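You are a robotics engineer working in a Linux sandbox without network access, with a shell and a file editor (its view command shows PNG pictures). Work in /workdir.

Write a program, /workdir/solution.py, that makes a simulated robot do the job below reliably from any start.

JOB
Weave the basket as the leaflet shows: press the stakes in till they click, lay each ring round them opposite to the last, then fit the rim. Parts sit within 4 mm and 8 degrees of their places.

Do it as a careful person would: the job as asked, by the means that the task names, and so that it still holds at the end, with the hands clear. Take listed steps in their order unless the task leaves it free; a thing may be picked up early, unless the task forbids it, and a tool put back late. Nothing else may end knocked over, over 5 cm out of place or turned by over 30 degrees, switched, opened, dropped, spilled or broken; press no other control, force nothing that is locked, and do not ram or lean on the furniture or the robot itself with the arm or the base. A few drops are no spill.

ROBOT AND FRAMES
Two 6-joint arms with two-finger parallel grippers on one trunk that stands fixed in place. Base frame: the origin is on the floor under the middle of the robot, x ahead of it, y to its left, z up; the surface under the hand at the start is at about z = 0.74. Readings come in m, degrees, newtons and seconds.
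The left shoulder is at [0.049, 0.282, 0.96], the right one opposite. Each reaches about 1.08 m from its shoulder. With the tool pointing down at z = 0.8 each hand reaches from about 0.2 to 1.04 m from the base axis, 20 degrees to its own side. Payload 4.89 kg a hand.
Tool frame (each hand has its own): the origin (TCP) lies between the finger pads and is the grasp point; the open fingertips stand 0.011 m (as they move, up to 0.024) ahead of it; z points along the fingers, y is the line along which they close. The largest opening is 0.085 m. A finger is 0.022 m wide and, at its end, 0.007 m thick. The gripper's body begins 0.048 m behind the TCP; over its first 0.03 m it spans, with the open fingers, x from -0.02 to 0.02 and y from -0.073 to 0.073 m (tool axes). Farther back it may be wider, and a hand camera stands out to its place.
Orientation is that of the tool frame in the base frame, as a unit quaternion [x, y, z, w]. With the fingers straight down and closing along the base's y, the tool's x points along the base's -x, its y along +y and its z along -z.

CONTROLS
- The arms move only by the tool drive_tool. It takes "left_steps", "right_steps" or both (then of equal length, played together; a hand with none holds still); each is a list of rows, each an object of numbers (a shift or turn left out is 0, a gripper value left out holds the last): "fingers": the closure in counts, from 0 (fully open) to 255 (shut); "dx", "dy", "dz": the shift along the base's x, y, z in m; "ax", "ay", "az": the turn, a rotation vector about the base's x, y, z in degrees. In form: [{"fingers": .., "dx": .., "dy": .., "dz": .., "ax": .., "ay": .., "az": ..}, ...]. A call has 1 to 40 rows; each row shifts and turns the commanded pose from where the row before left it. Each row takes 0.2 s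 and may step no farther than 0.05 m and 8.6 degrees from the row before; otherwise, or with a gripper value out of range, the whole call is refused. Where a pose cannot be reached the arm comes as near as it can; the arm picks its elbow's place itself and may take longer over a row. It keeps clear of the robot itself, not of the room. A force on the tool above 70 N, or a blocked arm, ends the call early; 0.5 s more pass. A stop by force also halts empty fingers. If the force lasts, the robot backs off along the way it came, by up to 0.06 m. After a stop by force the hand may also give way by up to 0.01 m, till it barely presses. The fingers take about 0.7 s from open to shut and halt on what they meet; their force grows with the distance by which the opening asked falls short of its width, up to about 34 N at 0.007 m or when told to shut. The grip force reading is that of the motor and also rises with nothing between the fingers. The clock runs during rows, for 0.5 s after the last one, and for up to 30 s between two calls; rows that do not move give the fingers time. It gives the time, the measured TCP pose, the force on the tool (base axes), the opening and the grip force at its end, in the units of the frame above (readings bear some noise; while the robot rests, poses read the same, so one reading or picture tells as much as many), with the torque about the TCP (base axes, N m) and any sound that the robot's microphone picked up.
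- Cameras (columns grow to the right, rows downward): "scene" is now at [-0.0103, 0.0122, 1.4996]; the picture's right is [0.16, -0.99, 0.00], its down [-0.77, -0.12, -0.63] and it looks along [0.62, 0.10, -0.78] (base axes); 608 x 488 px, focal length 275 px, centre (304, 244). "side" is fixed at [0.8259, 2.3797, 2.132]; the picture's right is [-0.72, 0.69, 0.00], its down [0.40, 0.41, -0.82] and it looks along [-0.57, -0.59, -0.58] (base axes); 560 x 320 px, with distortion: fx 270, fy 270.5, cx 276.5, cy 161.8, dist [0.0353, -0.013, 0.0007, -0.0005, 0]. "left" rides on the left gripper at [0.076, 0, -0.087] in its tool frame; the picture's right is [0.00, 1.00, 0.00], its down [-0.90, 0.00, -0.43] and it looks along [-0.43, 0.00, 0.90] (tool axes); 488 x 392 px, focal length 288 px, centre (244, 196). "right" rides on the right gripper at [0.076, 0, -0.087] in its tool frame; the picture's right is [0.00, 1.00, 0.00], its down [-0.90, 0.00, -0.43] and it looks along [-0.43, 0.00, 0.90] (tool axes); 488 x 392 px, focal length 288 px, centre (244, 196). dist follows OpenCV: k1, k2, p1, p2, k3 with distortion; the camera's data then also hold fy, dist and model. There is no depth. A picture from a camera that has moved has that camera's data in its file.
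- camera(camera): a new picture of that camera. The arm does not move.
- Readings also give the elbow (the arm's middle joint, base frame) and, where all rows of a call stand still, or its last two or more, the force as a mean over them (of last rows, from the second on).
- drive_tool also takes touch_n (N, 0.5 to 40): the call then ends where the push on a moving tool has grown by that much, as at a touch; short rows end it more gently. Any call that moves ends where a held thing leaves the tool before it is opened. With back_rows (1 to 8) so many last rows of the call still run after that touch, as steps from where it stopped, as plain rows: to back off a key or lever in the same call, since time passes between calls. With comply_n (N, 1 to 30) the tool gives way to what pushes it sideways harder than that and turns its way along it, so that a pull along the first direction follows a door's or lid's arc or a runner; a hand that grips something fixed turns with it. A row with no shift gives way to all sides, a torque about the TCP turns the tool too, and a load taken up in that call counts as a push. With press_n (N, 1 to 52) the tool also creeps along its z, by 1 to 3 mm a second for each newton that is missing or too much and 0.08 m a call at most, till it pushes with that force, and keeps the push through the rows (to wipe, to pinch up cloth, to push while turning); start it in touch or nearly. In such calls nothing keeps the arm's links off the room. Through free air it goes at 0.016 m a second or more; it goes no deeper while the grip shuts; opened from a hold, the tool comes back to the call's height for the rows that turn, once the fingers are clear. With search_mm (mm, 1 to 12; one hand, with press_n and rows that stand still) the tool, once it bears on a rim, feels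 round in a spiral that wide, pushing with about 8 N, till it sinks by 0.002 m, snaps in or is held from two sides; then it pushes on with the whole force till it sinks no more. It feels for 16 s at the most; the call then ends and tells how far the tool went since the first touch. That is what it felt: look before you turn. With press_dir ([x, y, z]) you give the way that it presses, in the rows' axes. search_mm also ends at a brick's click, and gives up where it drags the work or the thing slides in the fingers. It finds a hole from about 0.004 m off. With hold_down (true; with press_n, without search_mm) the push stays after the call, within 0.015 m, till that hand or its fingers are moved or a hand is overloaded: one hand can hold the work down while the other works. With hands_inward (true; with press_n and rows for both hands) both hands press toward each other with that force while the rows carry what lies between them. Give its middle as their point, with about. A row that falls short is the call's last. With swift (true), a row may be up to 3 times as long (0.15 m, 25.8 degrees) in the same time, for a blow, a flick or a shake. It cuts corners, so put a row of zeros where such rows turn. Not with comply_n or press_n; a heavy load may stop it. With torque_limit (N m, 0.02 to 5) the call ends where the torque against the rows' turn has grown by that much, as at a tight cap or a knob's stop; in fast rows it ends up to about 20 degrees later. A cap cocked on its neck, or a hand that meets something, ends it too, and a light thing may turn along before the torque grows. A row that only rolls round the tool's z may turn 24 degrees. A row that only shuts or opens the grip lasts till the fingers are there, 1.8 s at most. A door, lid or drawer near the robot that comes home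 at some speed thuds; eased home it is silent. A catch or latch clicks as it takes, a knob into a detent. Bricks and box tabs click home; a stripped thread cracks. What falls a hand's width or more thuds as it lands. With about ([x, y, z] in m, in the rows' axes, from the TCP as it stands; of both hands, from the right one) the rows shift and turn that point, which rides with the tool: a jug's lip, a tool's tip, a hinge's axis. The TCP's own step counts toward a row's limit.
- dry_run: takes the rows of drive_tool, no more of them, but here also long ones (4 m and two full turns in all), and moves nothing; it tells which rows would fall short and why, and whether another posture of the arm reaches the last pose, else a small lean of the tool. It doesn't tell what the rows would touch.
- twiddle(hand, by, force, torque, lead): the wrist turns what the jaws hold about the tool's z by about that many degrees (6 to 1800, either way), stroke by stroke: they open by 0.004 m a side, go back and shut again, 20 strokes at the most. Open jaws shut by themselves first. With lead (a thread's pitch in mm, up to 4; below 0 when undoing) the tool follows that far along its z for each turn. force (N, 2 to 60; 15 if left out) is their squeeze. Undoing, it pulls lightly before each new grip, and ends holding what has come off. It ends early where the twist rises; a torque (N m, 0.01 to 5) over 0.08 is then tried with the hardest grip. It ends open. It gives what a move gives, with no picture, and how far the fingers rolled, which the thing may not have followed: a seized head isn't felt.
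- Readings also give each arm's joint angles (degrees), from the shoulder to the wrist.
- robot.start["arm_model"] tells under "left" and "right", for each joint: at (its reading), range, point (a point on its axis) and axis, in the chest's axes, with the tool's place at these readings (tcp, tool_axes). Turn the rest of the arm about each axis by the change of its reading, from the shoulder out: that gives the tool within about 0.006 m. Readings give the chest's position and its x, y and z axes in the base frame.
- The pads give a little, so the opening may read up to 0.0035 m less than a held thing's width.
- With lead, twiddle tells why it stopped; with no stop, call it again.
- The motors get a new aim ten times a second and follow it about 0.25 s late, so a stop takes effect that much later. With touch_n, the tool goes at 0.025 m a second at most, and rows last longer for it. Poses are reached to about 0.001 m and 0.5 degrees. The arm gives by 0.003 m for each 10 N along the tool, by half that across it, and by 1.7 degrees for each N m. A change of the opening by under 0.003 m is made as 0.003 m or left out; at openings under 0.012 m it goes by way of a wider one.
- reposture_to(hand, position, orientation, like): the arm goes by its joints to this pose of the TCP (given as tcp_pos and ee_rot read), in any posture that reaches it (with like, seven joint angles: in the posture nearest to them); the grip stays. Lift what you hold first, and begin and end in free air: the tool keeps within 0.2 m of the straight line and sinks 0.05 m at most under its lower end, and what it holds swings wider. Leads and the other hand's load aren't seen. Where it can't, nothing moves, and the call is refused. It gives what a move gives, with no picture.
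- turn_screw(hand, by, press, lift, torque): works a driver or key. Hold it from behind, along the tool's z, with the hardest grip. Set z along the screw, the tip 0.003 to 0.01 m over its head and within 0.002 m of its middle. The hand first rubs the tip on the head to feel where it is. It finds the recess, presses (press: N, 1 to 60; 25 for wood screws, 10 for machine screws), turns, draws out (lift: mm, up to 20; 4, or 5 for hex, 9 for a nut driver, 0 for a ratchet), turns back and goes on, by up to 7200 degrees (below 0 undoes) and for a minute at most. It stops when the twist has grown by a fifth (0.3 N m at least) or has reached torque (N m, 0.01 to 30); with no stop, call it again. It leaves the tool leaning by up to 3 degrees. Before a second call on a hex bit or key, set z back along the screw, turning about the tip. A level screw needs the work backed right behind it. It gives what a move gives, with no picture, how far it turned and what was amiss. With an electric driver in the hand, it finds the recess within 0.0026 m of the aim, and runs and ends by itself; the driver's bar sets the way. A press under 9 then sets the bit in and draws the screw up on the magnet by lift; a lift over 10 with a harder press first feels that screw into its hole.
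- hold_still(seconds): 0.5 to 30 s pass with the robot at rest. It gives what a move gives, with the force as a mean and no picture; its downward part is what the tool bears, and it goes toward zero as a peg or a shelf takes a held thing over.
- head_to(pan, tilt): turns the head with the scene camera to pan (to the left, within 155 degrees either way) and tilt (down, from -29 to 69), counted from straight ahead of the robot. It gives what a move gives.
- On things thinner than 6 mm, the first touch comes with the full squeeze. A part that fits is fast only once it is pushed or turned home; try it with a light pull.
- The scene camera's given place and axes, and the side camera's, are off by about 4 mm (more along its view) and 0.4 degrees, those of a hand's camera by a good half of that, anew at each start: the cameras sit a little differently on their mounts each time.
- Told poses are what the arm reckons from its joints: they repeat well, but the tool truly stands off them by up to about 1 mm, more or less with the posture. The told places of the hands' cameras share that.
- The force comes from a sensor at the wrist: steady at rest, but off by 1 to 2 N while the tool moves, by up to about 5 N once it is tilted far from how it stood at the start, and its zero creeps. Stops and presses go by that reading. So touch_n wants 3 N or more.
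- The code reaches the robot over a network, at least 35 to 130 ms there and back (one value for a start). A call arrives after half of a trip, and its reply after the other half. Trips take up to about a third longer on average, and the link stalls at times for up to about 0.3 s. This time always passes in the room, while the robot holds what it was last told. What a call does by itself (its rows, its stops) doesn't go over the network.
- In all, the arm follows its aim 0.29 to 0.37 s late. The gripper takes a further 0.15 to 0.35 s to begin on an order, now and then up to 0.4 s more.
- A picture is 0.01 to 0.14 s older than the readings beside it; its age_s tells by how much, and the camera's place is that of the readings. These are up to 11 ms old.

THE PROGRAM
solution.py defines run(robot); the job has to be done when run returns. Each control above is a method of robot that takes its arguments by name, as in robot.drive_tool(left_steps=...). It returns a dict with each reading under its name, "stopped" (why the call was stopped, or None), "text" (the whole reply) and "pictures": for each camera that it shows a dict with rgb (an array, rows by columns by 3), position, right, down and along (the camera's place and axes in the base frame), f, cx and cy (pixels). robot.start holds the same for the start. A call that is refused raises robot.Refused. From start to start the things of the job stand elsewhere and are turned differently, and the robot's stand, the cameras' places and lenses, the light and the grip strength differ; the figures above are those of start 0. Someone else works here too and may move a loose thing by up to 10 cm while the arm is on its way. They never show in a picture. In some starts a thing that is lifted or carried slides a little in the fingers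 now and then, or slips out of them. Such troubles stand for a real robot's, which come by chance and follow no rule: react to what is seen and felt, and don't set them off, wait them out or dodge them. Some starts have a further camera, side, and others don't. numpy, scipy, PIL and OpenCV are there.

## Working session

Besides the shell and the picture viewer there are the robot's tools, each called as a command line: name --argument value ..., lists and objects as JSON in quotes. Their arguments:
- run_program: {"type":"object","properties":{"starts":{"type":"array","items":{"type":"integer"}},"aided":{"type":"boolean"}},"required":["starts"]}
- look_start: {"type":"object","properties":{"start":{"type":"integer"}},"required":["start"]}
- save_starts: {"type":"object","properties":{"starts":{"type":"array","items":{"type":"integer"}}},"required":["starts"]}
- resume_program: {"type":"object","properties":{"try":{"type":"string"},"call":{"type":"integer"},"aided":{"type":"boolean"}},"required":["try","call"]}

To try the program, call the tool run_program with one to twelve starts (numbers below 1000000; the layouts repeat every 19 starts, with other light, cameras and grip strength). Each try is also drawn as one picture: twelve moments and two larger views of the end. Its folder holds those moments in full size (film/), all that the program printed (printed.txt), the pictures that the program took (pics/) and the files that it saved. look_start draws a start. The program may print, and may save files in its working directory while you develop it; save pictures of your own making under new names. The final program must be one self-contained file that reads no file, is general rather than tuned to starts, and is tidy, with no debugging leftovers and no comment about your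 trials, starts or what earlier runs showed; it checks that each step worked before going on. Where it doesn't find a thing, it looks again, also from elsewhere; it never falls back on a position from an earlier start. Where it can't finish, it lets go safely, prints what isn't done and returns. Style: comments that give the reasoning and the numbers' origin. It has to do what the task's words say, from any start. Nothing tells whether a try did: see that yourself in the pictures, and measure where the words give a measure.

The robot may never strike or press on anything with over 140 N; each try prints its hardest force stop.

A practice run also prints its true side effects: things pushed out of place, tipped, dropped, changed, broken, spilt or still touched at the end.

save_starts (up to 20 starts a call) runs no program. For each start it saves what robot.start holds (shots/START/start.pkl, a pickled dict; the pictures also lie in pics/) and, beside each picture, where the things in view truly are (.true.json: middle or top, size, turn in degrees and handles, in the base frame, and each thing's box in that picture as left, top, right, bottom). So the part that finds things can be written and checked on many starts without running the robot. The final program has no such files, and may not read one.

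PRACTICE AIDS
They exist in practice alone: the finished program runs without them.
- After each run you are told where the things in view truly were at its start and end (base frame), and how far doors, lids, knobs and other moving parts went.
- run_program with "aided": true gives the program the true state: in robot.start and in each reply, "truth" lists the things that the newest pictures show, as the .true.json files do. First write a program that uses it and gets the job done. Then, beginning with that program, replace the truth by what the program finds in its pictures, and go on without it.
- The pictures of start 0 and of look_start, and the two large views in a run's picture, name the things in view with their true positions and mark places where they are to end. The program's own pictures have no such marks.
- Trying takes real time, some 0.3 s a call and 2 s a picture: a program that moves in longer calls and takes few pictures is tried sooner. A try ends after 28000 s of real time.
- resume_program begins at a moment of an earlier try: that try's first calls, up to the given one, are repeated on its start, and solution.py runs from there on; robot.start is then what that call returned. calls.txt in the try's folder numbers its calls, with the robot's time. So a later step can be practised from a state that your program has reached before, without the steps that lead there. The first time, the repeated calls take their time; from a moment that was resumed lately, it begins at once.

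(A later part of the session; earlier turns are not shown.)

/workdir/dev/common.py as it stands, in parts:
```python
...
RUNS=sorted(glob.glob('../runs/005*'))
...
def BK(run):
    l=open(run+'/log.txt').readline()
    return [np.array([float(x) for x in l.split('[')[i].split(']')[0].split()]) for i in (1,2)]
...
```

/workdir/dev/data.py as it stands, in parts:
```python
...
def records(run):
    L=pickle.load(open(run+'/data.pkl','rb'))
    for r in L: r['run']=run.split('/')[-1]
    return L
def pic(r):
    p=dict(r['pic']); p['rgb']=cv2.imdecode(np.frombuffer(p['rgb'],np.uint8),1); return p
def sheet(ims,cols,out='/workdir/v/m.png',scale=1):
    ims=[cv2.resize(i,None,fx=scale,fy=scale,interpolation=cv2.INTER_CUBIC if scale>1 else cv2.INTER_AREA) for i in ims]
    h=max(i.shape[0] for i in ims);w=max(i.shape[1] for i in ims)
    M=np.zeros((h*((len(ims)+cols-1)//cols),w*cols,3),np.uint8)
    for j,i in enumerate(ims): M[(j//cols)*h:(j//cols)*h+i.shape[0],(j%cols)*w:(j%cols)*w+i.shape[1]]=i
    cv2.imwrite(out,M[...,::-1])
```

```bash
cd /workdir && cat src/b_vision.py
```

```text
# ---------------------------------------------------------------- pictures

def fingertip(opening):
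    """How far the fingertips stand ahead of the TCP: they swing on 57 mm links."""
    return np.sqrt(0.057 ** 2 - (opening / 2 - 0.005) ** 2) - 0.0325


def likeness(rgb, colour):
    """A number that is higher on that colour than on the table and on the other parts."""
    r, g, b = rgb[..., 0], rgb[..., 1], rgb[..., 2]
    if colour == "green":
        return 2.5 * np.maximum(g - np.maximum(r, b), 0)
    if colour == "orange":
        return np.maximum(1.7 * r - 1.2 * g - 0.3 * b, 0.2 * g)
    if colour == "wood":
        return 1.3 * r - 0.7 * b
    return np.minimum(r, g) - 1.5 * np.abs(r - g)       # white, and the stakes' cream


class View:
    """A picture with its camera's pose; tool and opening tell what the fingers hide."""

    def __init__(self, picture, mount=np.zeros(6), tool=None, opening=MAX_OPEN):
        axes = np.column_stack([picture[k] for k in ("right", "down", "along")])
        self.told = Pose(picture["position"], Rotation.from_matrix(axes).as_matrix())
        self.camera = self.told.nudged(mount)
        self.f = picture["f"]
        self.centre = np.array([picture["cx"], picture["cy"]]) - 0.5
        self.tool, self.opening = tool, opening
        rgb = cv2.GaussianBlur(np.asarray(picture["rgb"], np.float32), (0, 0), 0.6)
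        # Most of any picture is grey table or white wall, which gives the colour cast.
        some = rgb[::4, ::4].reshape(-1, 3) + 1.0
        tint = some / some.mean(1, keepdims=True)
        grey = (np.ptp(tint, axis=1) < 0.35) & (some.min(1) > 30) & (some.max(1) < 240)
        self.rgb = rgb / np.median(tint[grey], 0) if grey.any() else rgb

    def project(self, points):
        local = (points - self.camera.p) @ self.camera.R
        return self.centre + self.f * local[..., :2] / np.maximum(local[..., 2:], 1e-3)

    def pixel_size(self, points):
        return np.maximum((points - self.camera.p) @ self.camera.R[:, 2], 1e-3) / self.f

    def sample(self, picture, points):
        """The values that a map of this picture has where the points appear."""
        at = np.clip(self.project(points), -1e4, 1e4).astype(np.float32).reshape(-1, 2)
        grid = np.resize(at, (len(at) // 1024 + 1, 1024, 2))
        found = cv2.remap(picture, grid, None, cv2.INTER_LINEAR, borderMode=cv2.BORDER_REPLICATE)
        depth = picture.shape[2:]
        return found.reshape((-1,) + depth)[:len(at)].reshape(points.shape[:-1] + depth)

    def colours(self, points):
        return self.sample(self.rgb, points)

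    def shows(self, points):
        """Which points lie in the picture and not behind the hand's own fingers."""
        at = self.project(points)
        seen = ((at > 3) & (at < np.array(self.rgb.shape[1::-1]) - 4)).all(-1)
        if self.tool is None:
            return seen
        ray = self.tool.inverse()(points) - CAMERA_AT
        for x in (0.013, 0.0, -0.012):      # front, middle and back of the fingers
            share = (x - CAMERA_AT[0]) / np.minimum(ray[..., 0], -1e-6)
            out = np.abs(share * ray[..., 1]) - self.opening / 2
            back = fingertip(self.opening) - CAMERA_AT[2] - share * ray[..., 2]
            seen &= ~((share < 1) & (back > -0.003) & ((out > -0.001) | (back > 0.06))
                      & (out < 0.016 + 1.2 * np.maximum(back - 0.025, 0)))
        return seen

    def plan(self, middle, half, cell):
        """A square of the level plane through middle: its points, colours and which show."""
        steps = np.arange(-round(half / cell), round(half / cell) + 1) * cell
        points = np.stack(np.meshgrid(steps, steps, [0.0], indexing="ij"), -1)[:, :, 0] + middle
        return points, self.colours(points), self.shows(points)


# ------------------------------------------------------------------ shapes

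def loop(radius, count, middle=(0.0, 0.0, 0.0)):
    """A closed curve with the material on its left; a hole is such a loop reversed."""
    return np.reshape(radius, (-1, 1)) * heading(np.arange(count) * 360.0 / count) + middle


def outward_of(curve):
    return unit(np.cross(np.roll(curve, -1, 0) - np.roll(curve, 1, 0), UP))


class Flat:
    """A part with upright walls.  Its origin is the middle of its top face."""

    def __init__(self, colour, period, height, walls, holes=()):
        self.colour, self.period, self.height = colour, period, height
        self.curves = list(walls) + list(holes)
        self.top = np.vstack(self.curves)
        self.out = np.vstack([outward_of(c) for c in self.curves])
        self.walled = np.arange(len(self.top)) < sum(len(w) for w in walls)
        self.face = (self.top - 0.0012 * self.out)[self.walled]
        self.body = np.vstack([self.top[self.walled] - depth * UP
                               for depth in np.linspace(0, height, 2 + int(height / 0.012))])

    def outline(self, eye):
        """Edge points as seen from eye, their normals across the sight line, their weights.

        Where a wall faces the eye its foot is the silhouette, and its top edge only a
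        crease in one colour, which counts for little."""
        facing = ((eye - self.top) * self.out).sum(1) > 0
        foot = facing & self.walled
        points = np.vstack([self.top, self.top[foot] - self.height * UP])
        along = np.cross(UP, np.vstack([self.out, self.out[foot]]))
        weights = np.r_[np.where(foot, 0.0, 1.0), np.full(foot.sum(), 0.6)]
        keep = weights > 0
        return points[keep], unit(np.cross(along, eye - points))[keep], weights[keep]

    def template(self, yaw, cell):
        half = int((np.linalg.norm(self.top, axis=1).max() + 0.008) / cell)
        picture = np.zeros((2 * half + 1,) * 2, np.uint8)
        curves = [np.int32(16 * ((c @ turn("z", yaw).T)[:, 1::-1] / cell + half))
                  for c in self.curves]
        return np.float32(cv2.fillPoly(picture, curves, 255, cv2.LINE_AA, 4))


class Rod:
    """A stake.  Its origin is its chamfered foot, and z runs to its point."""

    colour = "cream"

    def __init__(self):
        profile = ((0.0, 0.0023), (0.0022, STAKE_R), (STAKE_L - STAKE_POINT, STAKE_R),
                   (STAKE_L, 0.0007))
        self.skin = np.vstack([loop(r, 16, z * UP) for z, r in profile])
        self.face = np.outer(np.linspace(0.004, STAKE_L - STAKE_POINT, 20), UP)
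        self.body = np.vstack([loop(STAKE_R, 4, z * UP) for z in np.linspace(0, STAKE_L, 19)])

    def outline(self, eye):
        """The convex hull of the skin; its short sides give the two ends their weight."""
        ahead = unit(STAKE_L / 2 * UP - eye)
        side = unit(np.cross(ahead, UP + 1e-6))
        rays = self.skin - eye
        flat = np.c_[rays @ side, rays @ np.cross(ahead, side)] / (rays @ ahead)[:, None]
        hull = self.skin[cv2.convexHull(np.float32(1000 * flat), returnPoints=False).ravel()]
        edges = np.roll(hull, -1, 0) - hull
        pieces = np.ceil(np.linalg.norm(edges, axis=1) / 0.003).astype(int)
        shares = np.concatenate([(np.arange(n) + 0.5) / n for n in pieces])
        along = np.repeat(edges, pieces, 0)
        points = np.repeat(hull, pieces, 0) + shares[:, None] * along
        return points, unit(np.cross(along, points - eye)), np.ones(len(points))


def wavy_ring(colour):
    middle = loop(CIRCLE_R + RING_WAVE * np.cos(np.arange(96) * np.pi / 12), 96)
    half = RING_WALL / 2 * outward_of(middle)
    return Flat(colour, 90.0, RING_H, [middle + half, (middle - half)[::-1]])


def rectangle(half_x, half_y):
    corners = np.array([[1, -1, 0], [1, 1, 0], [-1, 1, 0], [-1, -1, 0]]) * [half_x, half_y, 0]
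    return np.vstack([np.linspace(a, b, 24, endpoint=False)
                      for a, b in zip(corners, np.roll(corners, -1, 0))])


HOLES = loop(CIRCLE_R, 8)
# A base hole shows as a dark spot a little inside its chamfer.
BASE = Flat("wood", 45.0, HOLE_DEPTH, [loop(BASE_R, 64)],
            [loop(0.0039, 16, h - 0.0008 * UP)[::-1] for h in HOLES])
RIM = Flat("green", 45.0, RIM_H, [loop(RIM_OUT, 72), loop(RIM_IN, 48)[::-1]],
           [loop(RIM_HOLE_R, 16, h)[::-1] for h in HOLES])
BLOCK = Flat("wood", 180.0, BLOCK_H, [rectangle(*BLOCK_HALF)])
RINGS = {colour: wavy_ring(colour) for colour in RING_ORDER}
STAKE = Rod()


# ----------------------------------------------------------------- fitting

def find_edges(shape, pose, view, reach):
    """Search reach pixels to both sides of the shape's outline for the picture's edges.

    Gives the outline's points and normals, how far off each edge lies, how far it
    is to be trusted (0 to 1) and the size of a pixel there."""
    points, normals, weights = shape.outline(pose.inverse()(view.camera.p))
    points, normals = pose(points), normals @ pose.R.T
    seen = view.shows(points)
    points, normals, weights = points[seen], normals[seen], weights[seen]
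    pixel = view.pixel_size(points)
    steps = np.arange(-np.ceil(2 * reach) - 2, np.ceil(2 * reach) + 3) / 2
    rgb = view.colours(points[:, None] + (pixel[:, None] * steps)[..., None] * normals[:, None])
    change = np.linalg.norm(rgb[:, 2:] - rgb[:, :-2], axis=2) / (rgb.mean((1, 2))[:, None] + 40)
    # An edge at which the part's colour ends is preferred: that keeps apart the two
    # sides of a thin wall.
    like = likeness(rgb, shape.colour)
    merit = change * np.where(like[:, 2:] < like[:, :-2], 1.0, 0.25)
    before, here, after = change[:, :-2], change[:, 1:-1], change[:, 2:]
    merit = merit[:, 1:-1] * ((here >= before) & (here >= after))
    best = np.arange(len(points)), (merit * np.exp(-(steps[2:-2] / reach) ** 2)).argmax(1)
    between = (after - before)[best] / np.maximum(4 * (2 * here - before - after)[best], 1e-6)
    offsets = (steps[2:-2][best[1]] + np.clip(between, -0.25, 0.25)) * pixel
    # Grain and mottling change the colour by a few hundredths a pixel, edges by more.
    trust = np.clip((merit[best] - 0.03) / 0.08, 0, 1)
    return points, normals, offsets, trust, weights, pixel


def sensitivity(frame, points, normals):
    """How far the points move along their normals for each number of frame.nudged."""
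    points, normals = frame.inverse()(points), normals @ frame.R
    return np.c_[normals, np.radians(np.cross(points, normals))]


def agreement(shape, pose, views):
    """The share of the visible outline that has an edge within about a pixel."""
    hits, count = 0.0, 0.0
    for view in views:
        _, _, offsets, trust, weights, pixel = find_edges(shape, pose, view, 2.5)
        hits += (weights * trust * np.exp(-0.5 * (offsets / pixel / 1.2) ** 2)).sum()
        count += weights.sum()
    return hits / max(count, 40.0)


def fit(shape, views, guess, spread, reach=0.004, frame=None, start=np.zeros(6)):
    """The pose near guess whose outline lies on the pictures' edges, and its agreement.

    spread tells how far (three shifts, three turns, in the axes of frame) the part may
    be from the guess, and reach how far off its edges are sought at first."""
    frame = frame or guess
    within, spread, step = frame.inverse() * guess, np.asarray(spread, float), np.array(start)
    for share in (1.0, 0.7, 0.5, 0.3, 0.0, 0.0):
        moved = frame.nudged(step)
        rows, wanted = [np.diag(1 / spread)], [-step / spread]
        for view in views:
            pixels = max(2.5, share * reach / view.pixel_size(guess.p))
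            points, normals, offsets, trust, weights, pixel = find_edges(
                shape, moved * within, view, pixels)
            slopes = sensitivity(moved, points, normals)
            weights = np.sqrt(weights * trust / (1 + (3 * offsets / pixel / pixels) ** 2)) / pixel
            rows.append(slopes * weights[:, None])
            wanted.append(offsets * weights)
        step = step + np.linalg.lstsq(np.vstack(rows), np.concatenate(wanted), rcond=None)[0]
    pose = frame.nudged(step) * within
    return pose, agreement(shape, pose, views)


def calibrate(views, base):
    """The camera's mounting error and the base's pose that suit all views together.

    A mounting error turns with the hand while the base stays put, so views from
    different sides tell the two apart."""
    poses = [fit(BASE, [view], base, (0.01, 0.01, 0.005, 0.3, 0.3, 3.0), 0.006)[0] for view in views]
    sightings = []
    for view, pose in zip(views, poses):
        points, normals, offsets, trust, weights, pixel = find_edges(BASE, pose, view, 2.5)
        found = view.camera.inverse()(points + offsets[:, None] * normals)
        sightings.append((view, pose.inverse()(points), found,
                          normals @ view.camera.R * (trust * weights / pixel)[:, None]))

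    def errors(x):
        rows = [x / ((0.003,) * 3 + (0.3,) * 3 + (0.02, 0.02, 0.02, 0.05, 0.05, 10.0))]
        for view, points, found, normals in sightings:
            seen = view.told.nudged(x[:6]).inverse() * base.nudged(x[6:])
            rows.append(((seen(points) - found) * normals).sum(1))
        return np.concatenate(rows)

    x = least_squares(errors, np.zeros(12), loss="soft_l1", f_scale=0.5, x_scale="jac").x
    for view in views:
        view.camera = view.told.nudged(x[:6])
    base = base.nudged(x[6:])
    return x[:6], Pose(base.p, turn("z", base.yaw))


LYING = (0.01, 0.01, 1e-6, 0.001, 0.001, 20.0)      # spread of a part that lies flat
ANYHOW = (0.01, 0.01, 0.01, 15.0, 15.0, 20.0)


def has_its_colour(shape, pose, views):
    """Whether the part's face is green, pale or orange-brown, as it should be."""
    face = pose(shape.face)
    seen = np.vstack([view.colours(face)[view.shows(face)] for view in views])
    if len(seen) < 8:
        return False
    r, g, b = np.median(seen / (seen.mean(1, keepdims=True) + 5), 0)
    return {"green": g - max(r, b) > 0.06,
            "orange": r - g > 0.08 and r - b > 0.15,
            "white": abs(r - g) < 0.08 and abs(r - b) < 0.2,
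            "cream": -0.05 < r - g < 0.16 and -0.03 < r - b < 0.55,
            "wood": r > g - 0.05}[shape.colour]


def sharpened(picture, fine, coarse):
    return cv2.GaussianBlur(picture, (0, 0), fine) - cv2.GaussianBlur(picture, (0, 0), coarse)


def spot(shape, view, middle, half, count, cell=0.002):
    """The best matches of a level shape whose top is at middle's height, with their scores.

    A score is the correlation with the shape's plan times the agreement of its edges."""
    points, rgb, shown = view.plan(middle, half, cell)
    like = sharpened(likeness(rgb, shape.colour), 0.7, 5.0) * shown
    like = np.float32(np.tanh(like / 30))       # so that a part in shadow counts as much
    scores, yaws = np.full(like.shape, -1.0), np.zeros(like.shape)
    for yaw in np.arange(0.0, shape.period, 7.5):
        template = np.tanh(sharpened(shape.template(yaw, cell), 1.0, 5.0) / 30)
        energy = cv2.boxFilter(like ** 2, -1, template.shape) + 0.01
        score = cv2.filter2D(like, -1, template) / np.sqrt(
            energy * template.size * (template ** 2).sum())
        yaws[score > scores] = yaw
        scores = np.maximum(scores, score)
    matches = []
    for _ in range(count):
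        at = np.unravel_index(scores.argmax(), scores.shape)
        pose = Pose(points[at], turn("z", wrap(yaws[at], shape.period)))
        for reach in (2.5 * cell, 0.002):
            pose, quality = fit(shape, [view], pose, LYING, reach)
        if has_its_colour(shape, pose, [view]):
            matches.append((pose, scores[at] * quality))
        scores[level_distance(points, points[at]) < 0.03] = -1.0
    return sorted(matches, key=lambda match: -match[1])


def stakes_in(block):
    return [block * Pose([x, y, BLOCK_FLOOR - BLOCK_H]) for x, y in BLOCK_SLOTS]


def stake_seen(stake, views):
    """How well an upright stake shows at about that place."""
    return fit(STAKE, views, stake, (0.001, 0.001, 0.001, 0.5, 0.5, 0.1), 0.002)[1]


def refine(shape, views, guess):
    """Fit a part that may lie anyhow; of a stake, also tell the point from the foot."""
    guess = fit(shape, views, guess, ANYHOW, 0.007)[0]
    guesses = [guess]
    if shape is STAKE:
        guesses = [pose.nudged([0, 0, slide, 0, 0, 0]) for slide in (-0.012, -0.006, 0, 0.006, 0.012)
                   for pose in (guess, guess.nudged([0, 0, STAKE_L, 180, 0, 0]))]
    return max((fit(shape, views, pose, ANYHOW) for pose in guesses), key=lambda found: found[1])


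def votes(shape, views, points):
    """For each point in space, how far all views show a streak of the part's colour there."""
    total, count = np.zeros(points.shape[:-1]), np.zeros(points.shape[:-1])
    for view in views:
        streaks = sharpened(likeness(view.rgb, shape.colour), 1.0, 20.0 if shape is RIM else 6.0)
        shown = view.shows(points)
        total += shown * np.log(0.1 + view.sample(np.clip(streaks / 15, 0, 0.9), points))
        count += shown
    return np.exp(total / np.maximum(count, 1)) * (count >= 3)


def hunt(shape, views, middle, known):
    """Seek a fallen part in any pose above the table point middle, by several views.

    Random poses through the best-voted points are thinned out and shaken in turn, and
    the last few fitted to the edges.  known holds the points of parts accounted for."""
    cell, random = 0.004, np.random.default_rng(0)
    corner, size = middle - [0.2, 0.2, 0.0], np.array([101, 101, 38])
    points = corner + cell * np.moveaxis(np.indices(size), 0, -1)
    volume = np.maximum(votes(shape, views, points) - 0.1, 0)
    if len(known):
        volume *= np.isinf(cKDTree(known).query(points, distance_upper_bound=0.005)[0])
    volume[[0, -1]] = volume[:, [0, -1]] = volume[:, :, [0, -1]] = 0
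    chance = volume.ravel() ** 6 + 1e-12
    count = 30000
    face = shape.face[::max(1, len(shape.face) // 25)]
    centre = shape.face.mean(0)
    # Most things come to rest nearly flat; a few lean steeply.
    slope = random.normal(0, 1, count) * random.choice([3.0, 15.0, 45.0], count)
    slope = np.clip(slope, -85, 85) + (90.0 if shape is STAKE else 0.0)
    spins = random.uniform(0, 360, (2, count))
    axes = Rotation.from_euler("zyz", np.c_[spins[0], slope, spins[1]], degrees=True).as_matrix()
    places = (points.reshape(-1, 3)[random.choice(chance.size, count, p=chance / chance.sum())]
              - np.einsum("nij,nj->ni", axes, random.choice(face - centre, count)))
    for blur in (1.5, 1.2, 0.9, 0.6, 0.5):
        at = (places[:, None] + (face - centre) @ axes.transpose(0, 2, 1) - corner) / cell
        scores = np.sqrt(map_coordinates(gaussian_filter(volume ** 2, blur), at.T, order=1)).mean(0)
        order = np.argsort(-scores)
        # At most five from each 2 cm cube, so that one false lead cannot crowd out the rest.
        taken, best = {}, []
        for i in order[:4000]:
            cube = tuple(np.int32(places[i] // 0.02))
            taken[cube] = taken.get(cube, 0) + 1
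            if taken[cube] <= 5 and len(best) < 200:
                best.append(i)
        leads = [Pose(places[i] - axes[i] @ centre, axes[i]) for i in best]
        shake = random.normal(0, blur, (len(best), 40, 6)) * (np.arange(40) > 0)[:, None]
        shake, best = shake.reshape(-1, 6), np.repeat(best, 40)
        places = places[best] + 0.002 * shake[:, :3]
        axes = Rotation.from_rotvec(3 * shake[:, 3:], degrees=True).as_matrix() @ axes[best]
    found = []
    while leads and len(found) < 8:
        found.append(refine(shape, views, leads[0]))
        tried = cKDTree(leads[0](shape.face))
        leads = [pose for pose in leads if tried.query(pose(face))[0].mean() > 0.004]
    return sorted((f for f in found if has_its_colour(shape, f[0], views)), key=lambda f: -f[1])


def not_table(view):
    """A mask of what is too coloured or too bright to be the grey table."""
    top, low = view.rgb.max(2), view.rgb.min(2)
    mask = (top - low > 0.16 * top + 6) | (low > min(1.9 * np.median(top), 200))
    return cv2.dilate(np.float32(mask), np.ones((5, 5)))


def clutter_in(views, middle):
    """Points above the table at which nearly no view sees through to the bare table."""
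    steps = np.arange(-0.5, 0.5, 0.01)
    points = middle + np.stack(np.meshgrid(steps[25:], steps, np.arange(0.025, 0.16, 0.02)), -1)
    points = points.reshape(-1, 3)
    shown = np.array([view.shows(points) for view in views])
    blocked = np.array([view.sample(not_table(view), points) > 0.5 for view in views])
    return points[(shown.sum(0) >= 2) & ((shown & blocked).sum(0) > 0.85 * shown.sum(0))]
```

```bash
cd /workdir && cat src/c_arm.py && cat dev/collect.py
```

```text
# -------------------------------------------------------------------- arms

class Arm:
    """One arm with its gripper and camera."""

    def __init__(self, robot, side):
        self.robot, self.side = robot, side
        self.outward = 1.0 if side == "left" else -1.0
        self.pivot = np.add(robot.start["chest position"],
                            robot.start["arm_model"][side]["point"][0])
        self.mount = np.zeros(6)    # the camera's true place, as a nudge of the told one
        self.base = None            # the basket's base as this arm reckons it
        self.note(robot.start)

    def note(self, reply):
        self.pose = Pose(reply[self.side + "_tcp_pos"],
                         Rotation.from_quat(reply[self.side + "_ee_rot"]).as_matrix())
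        self.width = reply[self.side + "_grip_width"]
        self.force = np.array(reply[self.side + "_ft_force"])
        self.stopped = reply["stopped"]
        self.heard = str(reply.get("heard", ""))

    def drive(self, rows, **options):
        self.note(self.robot.drive_tool(**{self.side + "_steps": rows}, **options))

    def look(self):
        picture = self.robot.camera(camera=self.side)["pictures"][self.side]
        return View(picture, self.mount, self.pose, self.width)

    def facing(self, point):
        return bearing(point - self.pivot)

    def twist(self, pose):
        """The hand's yaw away from the arm's own plane: nearly the last joint's angle."""
        plane = self.facing(pose.p) + self.outward * 11.0   # the wrist is set 0.133 m inward
        return wrap(bearing(pose.R[:, 1]) - 90.0 - plane)

    def stretch(self, pose):
        """Distance from shoulder to wrist for that pose; the two links span 0.817 m."""
        wrist = pose.p - 0.242 * pose.R[:, 2] - self.pivot
        level = max(np.hypot(wrist[0], wrist[1]), 0.14)
        ahead = heading(bearing(wrist) + self.outward * np.degrees(np.arcsin(0.133 / level)))
        wrist = wrist - 0.1 * unit(np.cross(pose.R[:, 2], np.cross(UP, ahead)))
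        return float(np.hypot(wrist @ ahead, wrist[2]))

    def reaches(self, pose):
        return 0.2 < self.stretch(pose) < 0.811 and abs(self.twist(pose)) < 160.0

    def rows_between(self, start, goal, step):
        """Rows along a straight line, turning the way that keeps off the wrist's stop."""
        short = wrap(bearing(goal.R[:, 1]) - bearing(start.R[:, 1]))
        needed = (self.twist(goal) - self.twist(start)
                  + wrap(self.facing(goal.p) - self.facing(start.p)))
        yaw = needed + wrap(short - needed)
        tilt = Rotation.from_matrix(turn("z", -yaw) @ goal.R @ start.R.T).as_rotvec(degrees=True)
        count = int(np.ceil(max(np.linalg.norm(goal.p - start.p) / step,
                                (abs(yaw) + np.linalg.norm(tilt)) / 8.0, 1)))
        rows, before = [], start.R
        for share in np.arange(1, count + 1) / count:
            axes = (turn("z", share * yaw)
                    @ Rotation.from_rotvec(share * tilt, degrees=True).as_matrix() @ start.R)
            rows.append(np.r_[(goal.p - start.p) / count,
                              Rotation.from_matrix(axes @ before.T).as_rotvec(degrees=True)])
            before = axes
        return rows

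    def move(self, *goals, step=0.035, opening=None, **options):
        """Go through the poses; tell whether the last was come to without a stop."""
        steps = []
        for start, goal in zip((self.pose,) + goals, goals):
            steps += self.rows_between(start, goal, step)
        # The arm lags by a third of a second: ease out, so that the reading is settled.
        steps[-1:] = [steps[-1] * share for share in (0.7, 0.3, 0.0)]
        rows = [dict(zip(("dx", "dy", "dz", "ax", "ay", "az"), map(float, s))) for s in steps]
        if opening is not None:
            rows[0]["fingers"] = self.counts(opening)
        for first in range(0, len(rows), 40):
            self.drive(rows[first:first + 40], **options)
            if self.stopped:
                return False
        return np.linalg.norm(self.pose.p - goals[-1].p) < 0.004

    def settle(self, goal):
        """Take out what is left of a move's error, down to the joints' stiction."""
        for _ in range(2):
            if np.linalg.norm(self.pose.p - goal.p) > 0.0004 or self.pose.angle_to(goal) > 0.2:
                self.move(goal, step=0.005)

    def travel(self, goal, clear, opening=None):
        """Go up to the height clear, across, and down to the goal."""
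        way = [self.drawn_in(pose.at_height(max(pose.p[2], clear))) for pose in (self.pose, goal)]
        return self.move(*way, goal, opening=opening)

    def drawn_in(self, pose):
        """The pose, brought toward the shoulder as far as the reach demands."""
        excess = self.stretch(pose) - 0.808
        return pose.shifted(-1.1 * max(excess, 0.0) * heading(self.facing(pose.p)))

    @staticmethod
    def counts(opening):
        return int(round(255 * (1 - np.clip(opening / MAX_OPEN, 0, 1))))

    def fingers(self, opening):
        self.drive([{"fingers": self.counts(opening)}, {}])

    @staticmethod
    def viewpoint(target, distance, yaw, lean=0.0):
        """The tool's pose that has the target in mid picture at that distance."""
        axes = hand_axes(yaw, lean)
        return Pose(target - axes @ (CAMERA_AT + distance * CAMERA_AXIS), axes)

    def park(self, clear):
        """Wait before the own shoulder, out of the other arm's way and the head's view."""
        rest = Pose([self.pivot[0] + 0.36, self.pivot[1] + 0.06 * self.outward, TABLE_Z + 0.3],
                    FINGERS_DOWN)
        if np.linalg.norm(self.pose.p - rest.p) > 0.02:
            self.travel(rest, clear)


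import pickle
class View:
    def __init__(s,pic,mount,pose,width): s.pic=pic; s.pose=pose; s.width=width
LOG=[]
def run(robot):
    try: run2(robot)
    finally:
        pickle.dump(LOG,open('data.pkl','wb')); open('log.txt','w').write('\n'.join(TXT))
TXT=[]
def say(*a): TXT.append(' '.join(str(x) for x in a))
def run2(robot):
    L=Arm(robot,'left'); R=Arm(robot,'right')
    def shot(A,tag):
        name=A.side if A else 'scene'
        rep=robot.camera(camera=name); pic=dict(rep['pictures'][name])
        pic['rgb']=cv2.imencode('.png',pic['rgb'])[1].tobytes()
        LOG.append(dict(tag=tag,cam=name,pic=pic,truth=rep['truth'],arms={a.side:(a.pose.p,a.pose.R,a.width) for a in (L,R)}))
        return rep['truth']
    def near(T,name,p):
        T=[t for t in T if name in t['name']]
        return min(T,key=lambda t:np.linalg.norm(np.array(t['centre'])-p)) if T else None
    def inhand(A,T,name,tag):
        t=near(T,name,A.pose.p-[0,0,.03])
        if t: say(tag,'w',A.width,(A.pose.inverse()(t['centre'])*1000).round(1),'yaw',round(wrap(t['yaw']-A.pose.yaw,90),1),'tilt',t['tilt'],A.stopped,A.heard)
    def lost(A,tag):
        if A.width>0.003 and not (A.width>.06 and A.width<.072): return False
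        say('LOST',tag,A.pose.p,A.stopped,A.heard); print('LOST',tag)
        p=A.pose.p.copy(); p[2]=.74
        A.travel(A.drawn_in(A.viewpoint(p,.33,A.facing(p))),.93,opening=MAX_OPEN)
        for t in shot(A,'lost'): say('     ',t['name'],t['centre'],t['yaw'],t['tilt'])
        return True
    T0=robot.start['truth']
    CL=.93
    L.park(CL); R.park(CL)
    T0=shot(None,'scene')
    st=np.array([t['centre'] for t in T0 if 'stake' in t['name']]).max(0)
    st=np.round((st-[.802,-.0376,0])/.05)*.05+[.802,-.0376,0]
    B=np.array([st[0]-.197,st[1]+.1546,.768]); K=np.array([st[0]-.022,st[1]-.06,.766])
    say('B',B,'K',K)
    for A in (L,R):
        f=A.facing(B)
        for d,y,l,o in [(.27,0,0,0),(.16,0,15,0),(.16,80,0,0),(.17,80,-25,0),(.23,-80,-25,0),(.16,-80,0,0)]:
            g=A.viewpoint(B,d,f+y,l); ok=A.travel(g,.87 if d<.25 else CL); say('cal',A.side,round(A.stretch(g),3),round(A.twist(g)),ok,A.stopped)
            shot(A,'cal')
        p=B+[0,A.outward*.17,-.03]
        A.travel(A.viewpoint(p,.42,0,-10),CL); shot(A,'over')
        if A is L: A.park(CL)
    R.travel(R.viewpoint(K,.27,0,0),CL); shot(R,'block')
    R.travel(R.viewpoint(K,.25,35,5),CL); shot(R,'block')
    g=L.viewpoint(B+[0,0,.13],.27,-80,20); say('obs',L.travel(g,CL),L.stretch(g),L.stopped)
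    for s,a in zip(BLOCK_SLOTS,(45,0,90,-45,135,-90,180,-135)):
        h=B+.04*heading(float(a)); g=Pose([K[0]+s[0],K[1]+s[1],.846],hand_axes(0,15))
        R.travel(g.at_height(.90),.91,opening=.024); R.move(g,step=.012); R.settle(g)
        R.fingers(0); say('grip',R.width,R.force)
        R.move(g.at_height(.88),step=.01)
        if lost(R,'stake lift'): continue
        g=Pose([h[0],h[1],.98],hand_axes(15,15))
        R.travel(g,.98)
        if lost(R,'stake carry'): continue
        inhand(R,shot(R,'stake_hi'),'stake','stake_hi'); shot(L,'stake_obs')
        R.move(g.at_height(.875),step=.02)
        if lost(R,'stake down'): continue
        R.settle(g.at_height(.875))
        T=shot(R,'stake_lo'); inhand(R,T,'stake','stake_lo'); shot(L,'stake_obs_lo')
        R.move(R.pose.at_height(.845),step=.002,touch_n=14); say('in',R.pose.p,R.heard)
        if 'snap' not in R.heard: print('NO SNAP',a)
        R.fingers(.02); R.move(R.pose.at_height(.91))
    L.park(CL)
    R.travel(R.viewpoint(B+[0,0,.05],.2,20,0),CL,opening=MAX_OPEN); shot(R,'stakes')
    todo=[t for t in T0 if 'wavy' in t['name']]
    for i,c in enumerate(RING_ORDER):
        t=near(todo,c,B); todo.remove(t); p=np.array(t['centre'])
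        A,O=(L,R) if p[1]>0.04 else (R,L); O.park(CL)
        for k in range(3):
            y=wrap(t['yaw']+45-A.facing(p)*.6,90)+A.facing(p)*.6
            if k==0:
                A.travel(A.viewpoint(p,.26,A.facing(p),0),CL,opening=MAX_OPEN); t=near(shot(A,'ring_far '+c),c+' wavy',p)
            else:
                g=Pose(p+.0215*heading(y),hand_axes(y)).at_height(.7565)
                A.travel(g.at_height(.795),.89); t=near(shot(A,'ring_near '+c),c+' wavy',p)
            d=np.linalg.norm(t['centre']-p); p=np.array(t['centre'])
            if d>.003: say('MOVED',k,c,d,p); print('MOVED')
            elif k: break
        A.move(g,step=.005,touch_n=5); A.fingers(.07); say('grip',A.width,A.pose.p)
        A.move(g.at_height(.80),step=.015)
        if lost(A,'ring lift'): continue
        inhand(A,shot(A,'ring_up '+c),'wavy','ring_up')
        f=A.facing(B)*.6; y=wrap(45*(i+1)-f,90)+f
        g=Pose(B+.0215*heading(y),hand_axes(y))
        A.travel(g.at_height(.905),.92)
        if lost(A,'ring carry'): continue
        inhand(A,shot(A,'ring_hi '+c),'wavy','ring_hi')
        A.move(g.at_height(.888),step=.006)
        if lost(A,'ring hover'): continue
        inhand(A,shot(A,'ring_lo '+c),'wavy','ring_lo')
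        A.move(g.at_height(max(.828,.7855+.01*i)),step=.005,touch_n=5); say('lower',A.pose.p,A.stopped)
        A.fingers(MAX_OPEN); say('open',A.heard); A.move(g.at_height(.90),step=.015)
        shot(A,f'ring_laid {c} {i}')
    t=near(T0,'rim',B); p=np.array(t['centre'])
    A,O=(L,R); O.park(CL)
    for k in range(3):
        f=A.facing(p); y=wrap(t['yaw']+22.5-f,45)+f
        if k==0:
            A.travel(A.viewpoint(p,.28,f,10),CL,opening=.04); t=near(shot(A,'rim_far'),'rim',p)
        else:
            g=Pose(p-.039*heading(y),hand_axes(y-90)).at_height(.765)
            say('rim',A.travel(g.at_height(.81),.92),A.stretch(g)); t=near(shot(A,'rim_near'),'rim',p)
        d=np.linalg.norm(t['centre']-p); p=np.array(t['centre'])
        if d>.003: say('MOVED',k,'rim',d,p); print('MOVED')
        elif k: break
    A.move(g,step=.005,touch_n=5); A.fingers(0); say('grip',A.width,A.pose.p)
    A.move(g.at_height(.80),step=.015)
    if lost(A,'rim lift'): return
    inhand(A,shot(A,'rim_up'),'rim','rim_up')
    y=-22.5; g=Pose(B-.039*heading(y),hand_axes(y-90))
    A.travel(g.at_height(.915),.93)
    if lost(A,'rim carry'): return
    inhand(A,shot(A,'rim_hi'),'rim','rim_hi')
    A.move(g.at_height(.897),step=.006); inhand(A,shot(A,'rim_lo'),'rim','rim_lo')
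    A.move(g.at_height(.868),step=.003,touch_n=5); say('lower',A.pose.p)
    A.fingers(.036); A.move(g.at_height(.93),step=.015)
    A.travel(A.viewpoint(B+[0,0,.085],.19,A.facing(B)),CL,opening=MAX_OPEN); shot(A,'rim_laid')
    A.park(CL)
```

```bash
cd /workdir && cat dev/common.py dev/data.py dev/t_fit.py dev/t_stake.py dev/mont.py; ls runs runs/005_start1 | head -60; cat runs/005_start1/log.txt | head -80
```

```text
from data import *
import sys,time
exec(open('/workdir/src/a_head.py').read()+open('/workdir/src/b_vision.py').read())
np.set_printoptions(precision=2,suppress=True,linewidth=200)
CAL=pickle.load(open('/workdir/dev/cal.pkl','rb'))
RUNS=sorted(glob.glob('../runs/005*'))
def view(r,run):
    s=r['cam']
    if s=='scene': return View(pic(r))
    return View(pic(r),CAL[run,s][0],Pose(*r['arms'][s][:2]),r['arms'][s][2])
def BK(run):
    l=open(run+'/log.txt').readline()
    return [np.array([float(x) for x in l.split('[')[i].split(']')[0].split()]) for i in (1,2)]
def draw(v,items,scale=1):
    im=cv2.resize(np.clip(v.rgb,0,255).astype(np.uint8),None,fx=scale,fy=scale,interpolation=cv2.INTER_CUBIC)
    for sh,p in items:
        P=p(sh.outline(p.inverse()(v.camera.p))[0]); s=v.shows(P)
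        for (x,y),k in zip((v.project(P)+.5)*scale-.5,s): cv2.circle(im,(int(round(x)),int(round(y))),1 if scale>1 else 0,(255,0,255) if k else (0,128,255),-1)
    return im
import pickle,glob,cv2,numpy as np
def records(run):
    L=pickle.load(open(run+'/data.pkl','rb'))
    for r in L: r['run']=run.split('/')[-1]
    return L
def pic(r):
    p=dict(r['pic']); p['rgb']=cv2.imdecode(np.frombuffer(p['rgb'],np.uint8),1); return p
def sheet(ims,cols,out='/workdir/v/m.png',scale=1):
    ims=[cv2.resize(i,None,fx=scale,fy=scale,interpolation=cv2.INTER_CUBIC if scale>1 else cv2.INTER_AREA) for i in ims]
    h=max(i.shape[0] for i in ims);w=max(i.shape[1] for i in ims)
    M=np.zeros((h*((len(ims)+cols-1)//cols),w*cols,3),np.uint8)
    for j,i in enumerate(ims): M[(j//cols)*h:(j//cols)*h+i.shape[0],(j%cols)*w:(j%cols)*w+i.shape[1]]=i
    cv2.imwrite(out,M[...,::-1])
from common import *
from collections import defaultdict
S=defaultdict(list); ims=[]
for run in RUNS:
    B,K=BK(run)
    for r in records(run):
        tag=r['tag'].split()
        if tag[0]=='block':
            v=view(r,run); p,s=spot(BLOCK,v,K,.2,3)[0]; S['block'].append([*(p.p-K)*1000,p.yaw,0,s]); continue
        if not tag[0].startswith('ri'): continue
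        v=view(r,run); sh=RIM if tag[0].startswith('rim') else RINGS[tag[1]]
        nm='rim' if sh is RIM else tag[1]+' wavy'
        aim=v.tool([0.02,0,.02]) if 'far' not in tag[0] else v.camera([0,0,.26])
        t=min([t for t in r['truth'] if nm in t['name']],key=lambda t:np.linalg.norm(t['centre']-aim))
        c=np.array(t['centre'])+[0,0,sh.height/2]
        k=tag[0].split('_')[1]
        if k in('far','near'):
            p,s=min(spot(sh,v,c,.2,3),key=lambda m:level_distance(m[0].p,c)); S[tag[0]+'_spot'].append([s]); p,s=fit(sh,[v],p,ANYHOW)
        elif k=='laid':
            g=Pose(CAL[run,r['cam']][1]+[0,0,.087 if sh is RIM else .0099*(int(tag[2])+1)],turn('z',0 if sh is RIM else 45*int(tag[2])))
            p,s=fit(sh,[v],g,(.002,.002,.003,2,2,2),.003)
            if abs(c[2]-g.p[2])>.005: S['laid_wrong'].append([(p.p-g.p)[2]*1000,s]); continue
        else:
            g=v.tool*(Pose([.0215,0,.0065],FINGERS_DOWN).spun(45) if sh is not RIM else Pose([0,.039,.017],FINGERS_DOWN).spun(22.5))
            fr=v.tool*Pose([0,0,.01 if sh is not RIM else .02])
            p,s=max((fit(sh,[v],g,(.002,.0005,.002,.5,6,2),.003,fr,np.array([0,0,0,0,a,0.])) for a in (0,-6,6)),key=lambda m:m[1])
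        e=[*(p.p-c)*1000,wrap(p.yaw-t['yaw'],sh.period),p.tilt-t['tilt'],s]; S[tag[0]].append(e)
        col=colour_of(sh,p,[v])
        if col!=sh.colour or max(abs(e[0]),abs(e[1]))>2.2 or abs(e[4])>3.5: print(run[-7:],r['tag'],col,np.array(e)); ims.append(draw(v,[(sh,p)]))
for k,e in S.items():
    e=np.array(e); print(k,len(e),'mean',e.mean(0),'sd',e.std(0),'qmin',e[:,-1].min().round(2))
if ims: sheet(ims[:8],4)
from common import *
ims=[];cl=[]
for run in RUNS:
    B,K=BK(run); L=records(run); E=[]
    for r in L:
        if r['tag'] in('scene','block') or (r['tag']=='over' and r['cam']=='right'):
            v=view(r,run); M=spot(BLOCK,v,B-[0,0,.002],.45,8,.004)
            print(r['tag'],[(int(level_distance(p.p,K)*1000),int(s*100),int(100*np.median([stake_seen(k,[v]) for k in stakes_in(p)]))) for p,s in M[:3]],end=' ')
        if r['tag'] in('stake_hi','stake_lo'):
            v=view(r,run); g=v.tool*Pose([0,0,.1],hand_axes(0,15)).inverse()
            p,s=fit(STAKE,[v],g,(.001,.0005,.0005,.5,2,.1),.003,v.tool*Pose([.003,0,.012]))
            E.append([*(g.inverse()(p.p)*1000),s,r['tag']=='stake_lo'])
            if len(E) in (11,12): ims.append(draw(v,[(STAKE,p)],3)[330:690,660:810])
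        if r['tag']=='stakes':
            v=view(r,run); print('\n  standing',np.array([stake_seen(Pose(CAL[run,'right'][1]+h-.012*UP),[v]) for h in HOLES]))
    E=np.array(E); P=np.array([E[i+1]-E[i] for i in range(len(E)-1) if E[i+1,4] and not E[i,4]])
    print('  inhand mean',E.mean(0)[:4],'sd',E.std(0)[:4],'qmin',E[:,3].min().round(2),'lo-hi',P.mean(0)[:3],P.std(0)[:3],'first',E[1,:3])
    V=[view(r,run) for r in L if r['tag'] in('scene','over','block')]
    C=clutter_in(V,B-[0,0,.028]); im=np.clip(V[0].plan(B-[0,0,.028],.5,.0025)[1],0,255).astype(np.uint8).copy()
    for p in C[np.argsort(C[:,2])]:
        h=(p[2]-.74)/.15; cv2.circle(im,(int((p[1]-B[1]+.5)/.0025),int((p[0]-B[0]+.5)/.0025)),1,(int(255*h),0,int(255*(1-h))),-1)
    cl.append(im[::-1,::-1][:300])
sheet(ims,12,'/workdir/v/z.png'); sheet(cl,3,scale=1.3)
import sys
from PIL import Image, ImageDraw
def mont(files,out,cols=3,scale=1.0,crop=None):
    ims=[Image.open(f).convert('RGB') for f in files]
    if crop: ims=[i.crop(crop) for i in ims]
    w=int(max(i.width for i in ims)*scale);h=int(max(i.height for i in ims)*scale)
    M=Image.new('RGB',(w*min(cols,len(ims)),h*((len(ims)+cols-1)//cols)))
    for j,im in enumerate(ims):
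        im=im.resize((int(im.width*scale),int(im.height*scale)),Image.BICUBIC)
        ImageDraw.Draw(im).text((2,2),'/'.join(files[j].split('/')[-3:]).replace('/pics','').replace('.png',''),fill=(0,255,255))
        M.paste(im,((j%cols)*w,(j//cols)*h))
    M.save(out)
if __name__=='__main__':
    a=sys.argv[1:]; crop=None
    if ',' in a[2]: crop=tuple(map(int,a.pop(2).split(',')))
    mont(a[2:],'/workdir/v/m.png',int(a[0]),float(a[1]),crop)
runs:
002_start0
003_start0
004_start0
005_start1
005_start13
005_start14
005_start5
005_start7
005_start8
006_start0

runs/005_start1:
calls.txt
data.pkl
film
film.png
log.txt
pics
printed.txt
solution.py
B [0.655 0.017 0.768] K [ 0.83   -0.1976  0.766 ]
cal left 0.602 -11 True None
cal left 0.543 -11 True None
cal left 0.617 68 True None
cal left 0.653 67 True None
cal left 0.66 -89 True None
cal left 0.617 -90 True None
cal right 0.621 11 True None
cal right 0.563 11 True None
cal right 0.637 90 True None
cal right 0.668 89 True None
cal right 0.685 -67 True None
cal right 0.637 -68 True None
obs True 0.5734950417754757 None
grip 0.0069 [0.2 0.1 0.2]
stake_hi w 0.0069 [11.5  0.6 43.3] yaw 0.1 tilt 0 None 
stake_lo w 0.0069 [11.8  0.6 43.8] yaw -0.3 tilt 0 None 
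in [0.6837 0.0457 0.8565] snap
grip 0.0069 [ 0.3 -0.6  0.3]
stake_hi w 0.0069 [12.   0.1 43.4] yaw -0.7 tilt 0 None 
stake_lo w 0.0069 [11.8 -0.  43.5] yaw -0.1 tilt 0 None 
in [0.6949 0.0171 0.8567] snap
grip 0.0069 [ 0.7 -0.3  0.4]
stake_hi w 0.0069 [12.2  0.9 42.6] yaw 0.3 tilt 1 None 
stake_lo w 0.0069 [11.9  1.  42. ] yaw 0.3 tilt 1 None 
in [0.6552 0.0571 0.8558] snap
grip 0.0069 [ 0.6 -0.3  0.6]
stake_hi w 0.0069 [11.3  0.2 42.7] yaw -0.1 tilt 0 None 
stake_lo w 0.0069 [11.7  1.2 42.6] yaw 0.1 tilt 0 None 
in [ 0.6833 -0.0111  0.856 ] snap
grip 0.0069 [ 0.5 -0.3  0.4]
stake_hi w 0.0069 [12.1  0.4 42. ] yaw 0.5 tilt 1 None 
stake_lo w 0.0069 [11.6  0.1 42.1] yaw -0.3 tilt 0 None 
in [0.6272 0.0459 0.8556] snap
grip 0.0069 [ 0.7 -0.2  0.3]
stake_hi w 0.0069 [11.2  0.8 43.1] yaw -0.5 tilt 0 None 
stake_lo w 0.0069 [11.8  0.6 42.7] yaw -0.3 tilt 0 None 
in [ 0.6542 -0.0231  0.8557] snap
grip 0.0069 [0.4 0.  0.1]
stake_hi w 0.0069 [12.1  0.2 43.8] yaw 0.9 tilt 1 None 
stake_lo w 0.0069 [12.2  0.  43.2] yaw 0.8 tilt 1 None 
in [0.6147 0.0168 0.8567] snap
grip 0.0069 [ 1.  -0.9  0.2]
stake_hi w 0.0069 [ 18.6 -19.  169.4] yaw 0.1 tilt 0 None 
stake_lo w 0.0069 [ -7.1 -17.7  67. ] yaw 0.0 tilt 0 None 
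in [ 0.6267 -0.0115  0.8558] snap
grip 0.0759 [0.7314 0.1573 0.7562]
ring_up w 0.0759 [21.6  0.8 11.2] yaw 44.8 tilt 1 None 
ring_hi w 0.0759 [22.6  1.  11.1] yaw -44.3 tilt 0 None 
ring_lo w 0.0759 [22.6  0.8 10.8] yaw -44.8 tilt 0 None 
lower [0.6704 0.0018 0.8281] None
open 
grip 0.0759 [0.5932 0.1344 0.7572]
ring_up w 0.0759 [21.7  1.1 12.1] yaw 45.0 tilt 0 None 
ring_hi w 0.0759 [20.8  1.1 12.4] yaw 45.0 tilt 0 None 
ring_lo w 0.0759 [20.6  1.  11.9] yaw 45.0 tilt 0 None 
lower [0.6761 0.0172 0.8278] None
open 
grip 0.0759 [0.7268 0.2697 0.7568]
ring_up w 0.0759 [21.6 -0.2 11.7] yaw -44.9 tilt 1 None 
ring_hi w 0.0759 [21.6  0.6 11.6] yaw -44.1 tilt 0 None 
ring_lo w 0.0759 [21.6  0.5 12.2] yaw -44.1 tilt 0 None 
lower [0.6701 0.0014 0.8289] None
open 
grip 0.0759 [ 0.7316 -0.1251  0.7572]
ring_up w 0.0759 [22.4  0.2 11.8] yaw -44.8 tilt 0 None 
ring_hi w 0.0759 [22.4  0.8 12.7] yaw -45.0 tilt 1 None 
ring_lo w 0.0759 [22.4  0.9 12.5] yaw 45.0 tilt 0 None 
lower [0.6764 0.0172 0.8272] None
open 
grip 0.0759 [ 0.5009 -0.0062  0.7566]
ring_up w 0.0759 [21.3  0.3 11.9] yaw 44.8 tilt 0 None 
ring_hi w 0.0759 [21.5  0.3 11.7] yaw -44.9 tilt 0 None 
ring_lo w 0.0759 [21.2  0.3 11.9] yaw -44.9 tilt 0 None 
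lower [0.6696 0.0322 0.8274] None
open 
grip 0.0759 [0.6108 0.2849 0.7564]
ring_up w 0.0759 [21.5  0.1 11.6] yaw 44.9 tilt 1 None 
ring_hi w 0.0759 [20.8  1.  11. ] yaw -44.9 tilt 0 None 
ring_lo w 0.0759 [20.7  0.6 11. ] yaw -44.9 tilt 1 None 
```

View /workdir/start0/pics/000_scene.png

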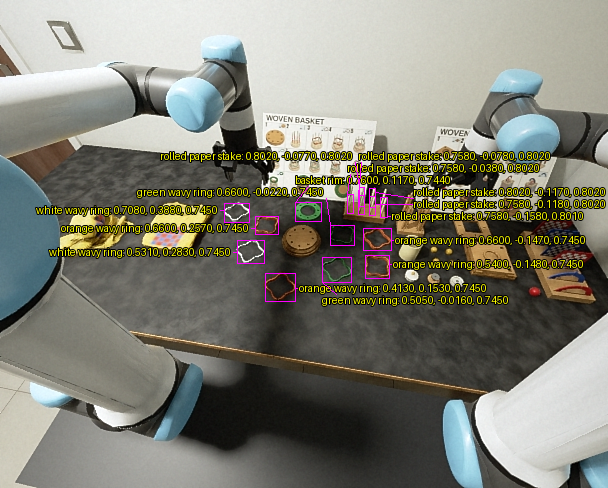

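```bash
cd /workdir/dev && cat > t_plan.py <<'E'
from common import *
ims=[]
for run in RUNS:
    B,K=BK(run); L=records(run)
    r=[r for r in L if r['tag']=='scene'][0]
    ims.append(pic(r)['rgb'][60:400,100:608])
sheet(ims,3)
ims=[]
for run in RUNS[:3]:
    for r in records(run):
        if r['tag']=='over': ims.append(pic(r)['rgb'])
sheet(ims[0::2]+ims[1::2],3,'/workdir/v/z.png')
E
python t_plan.py
```

```text
(no output)
```

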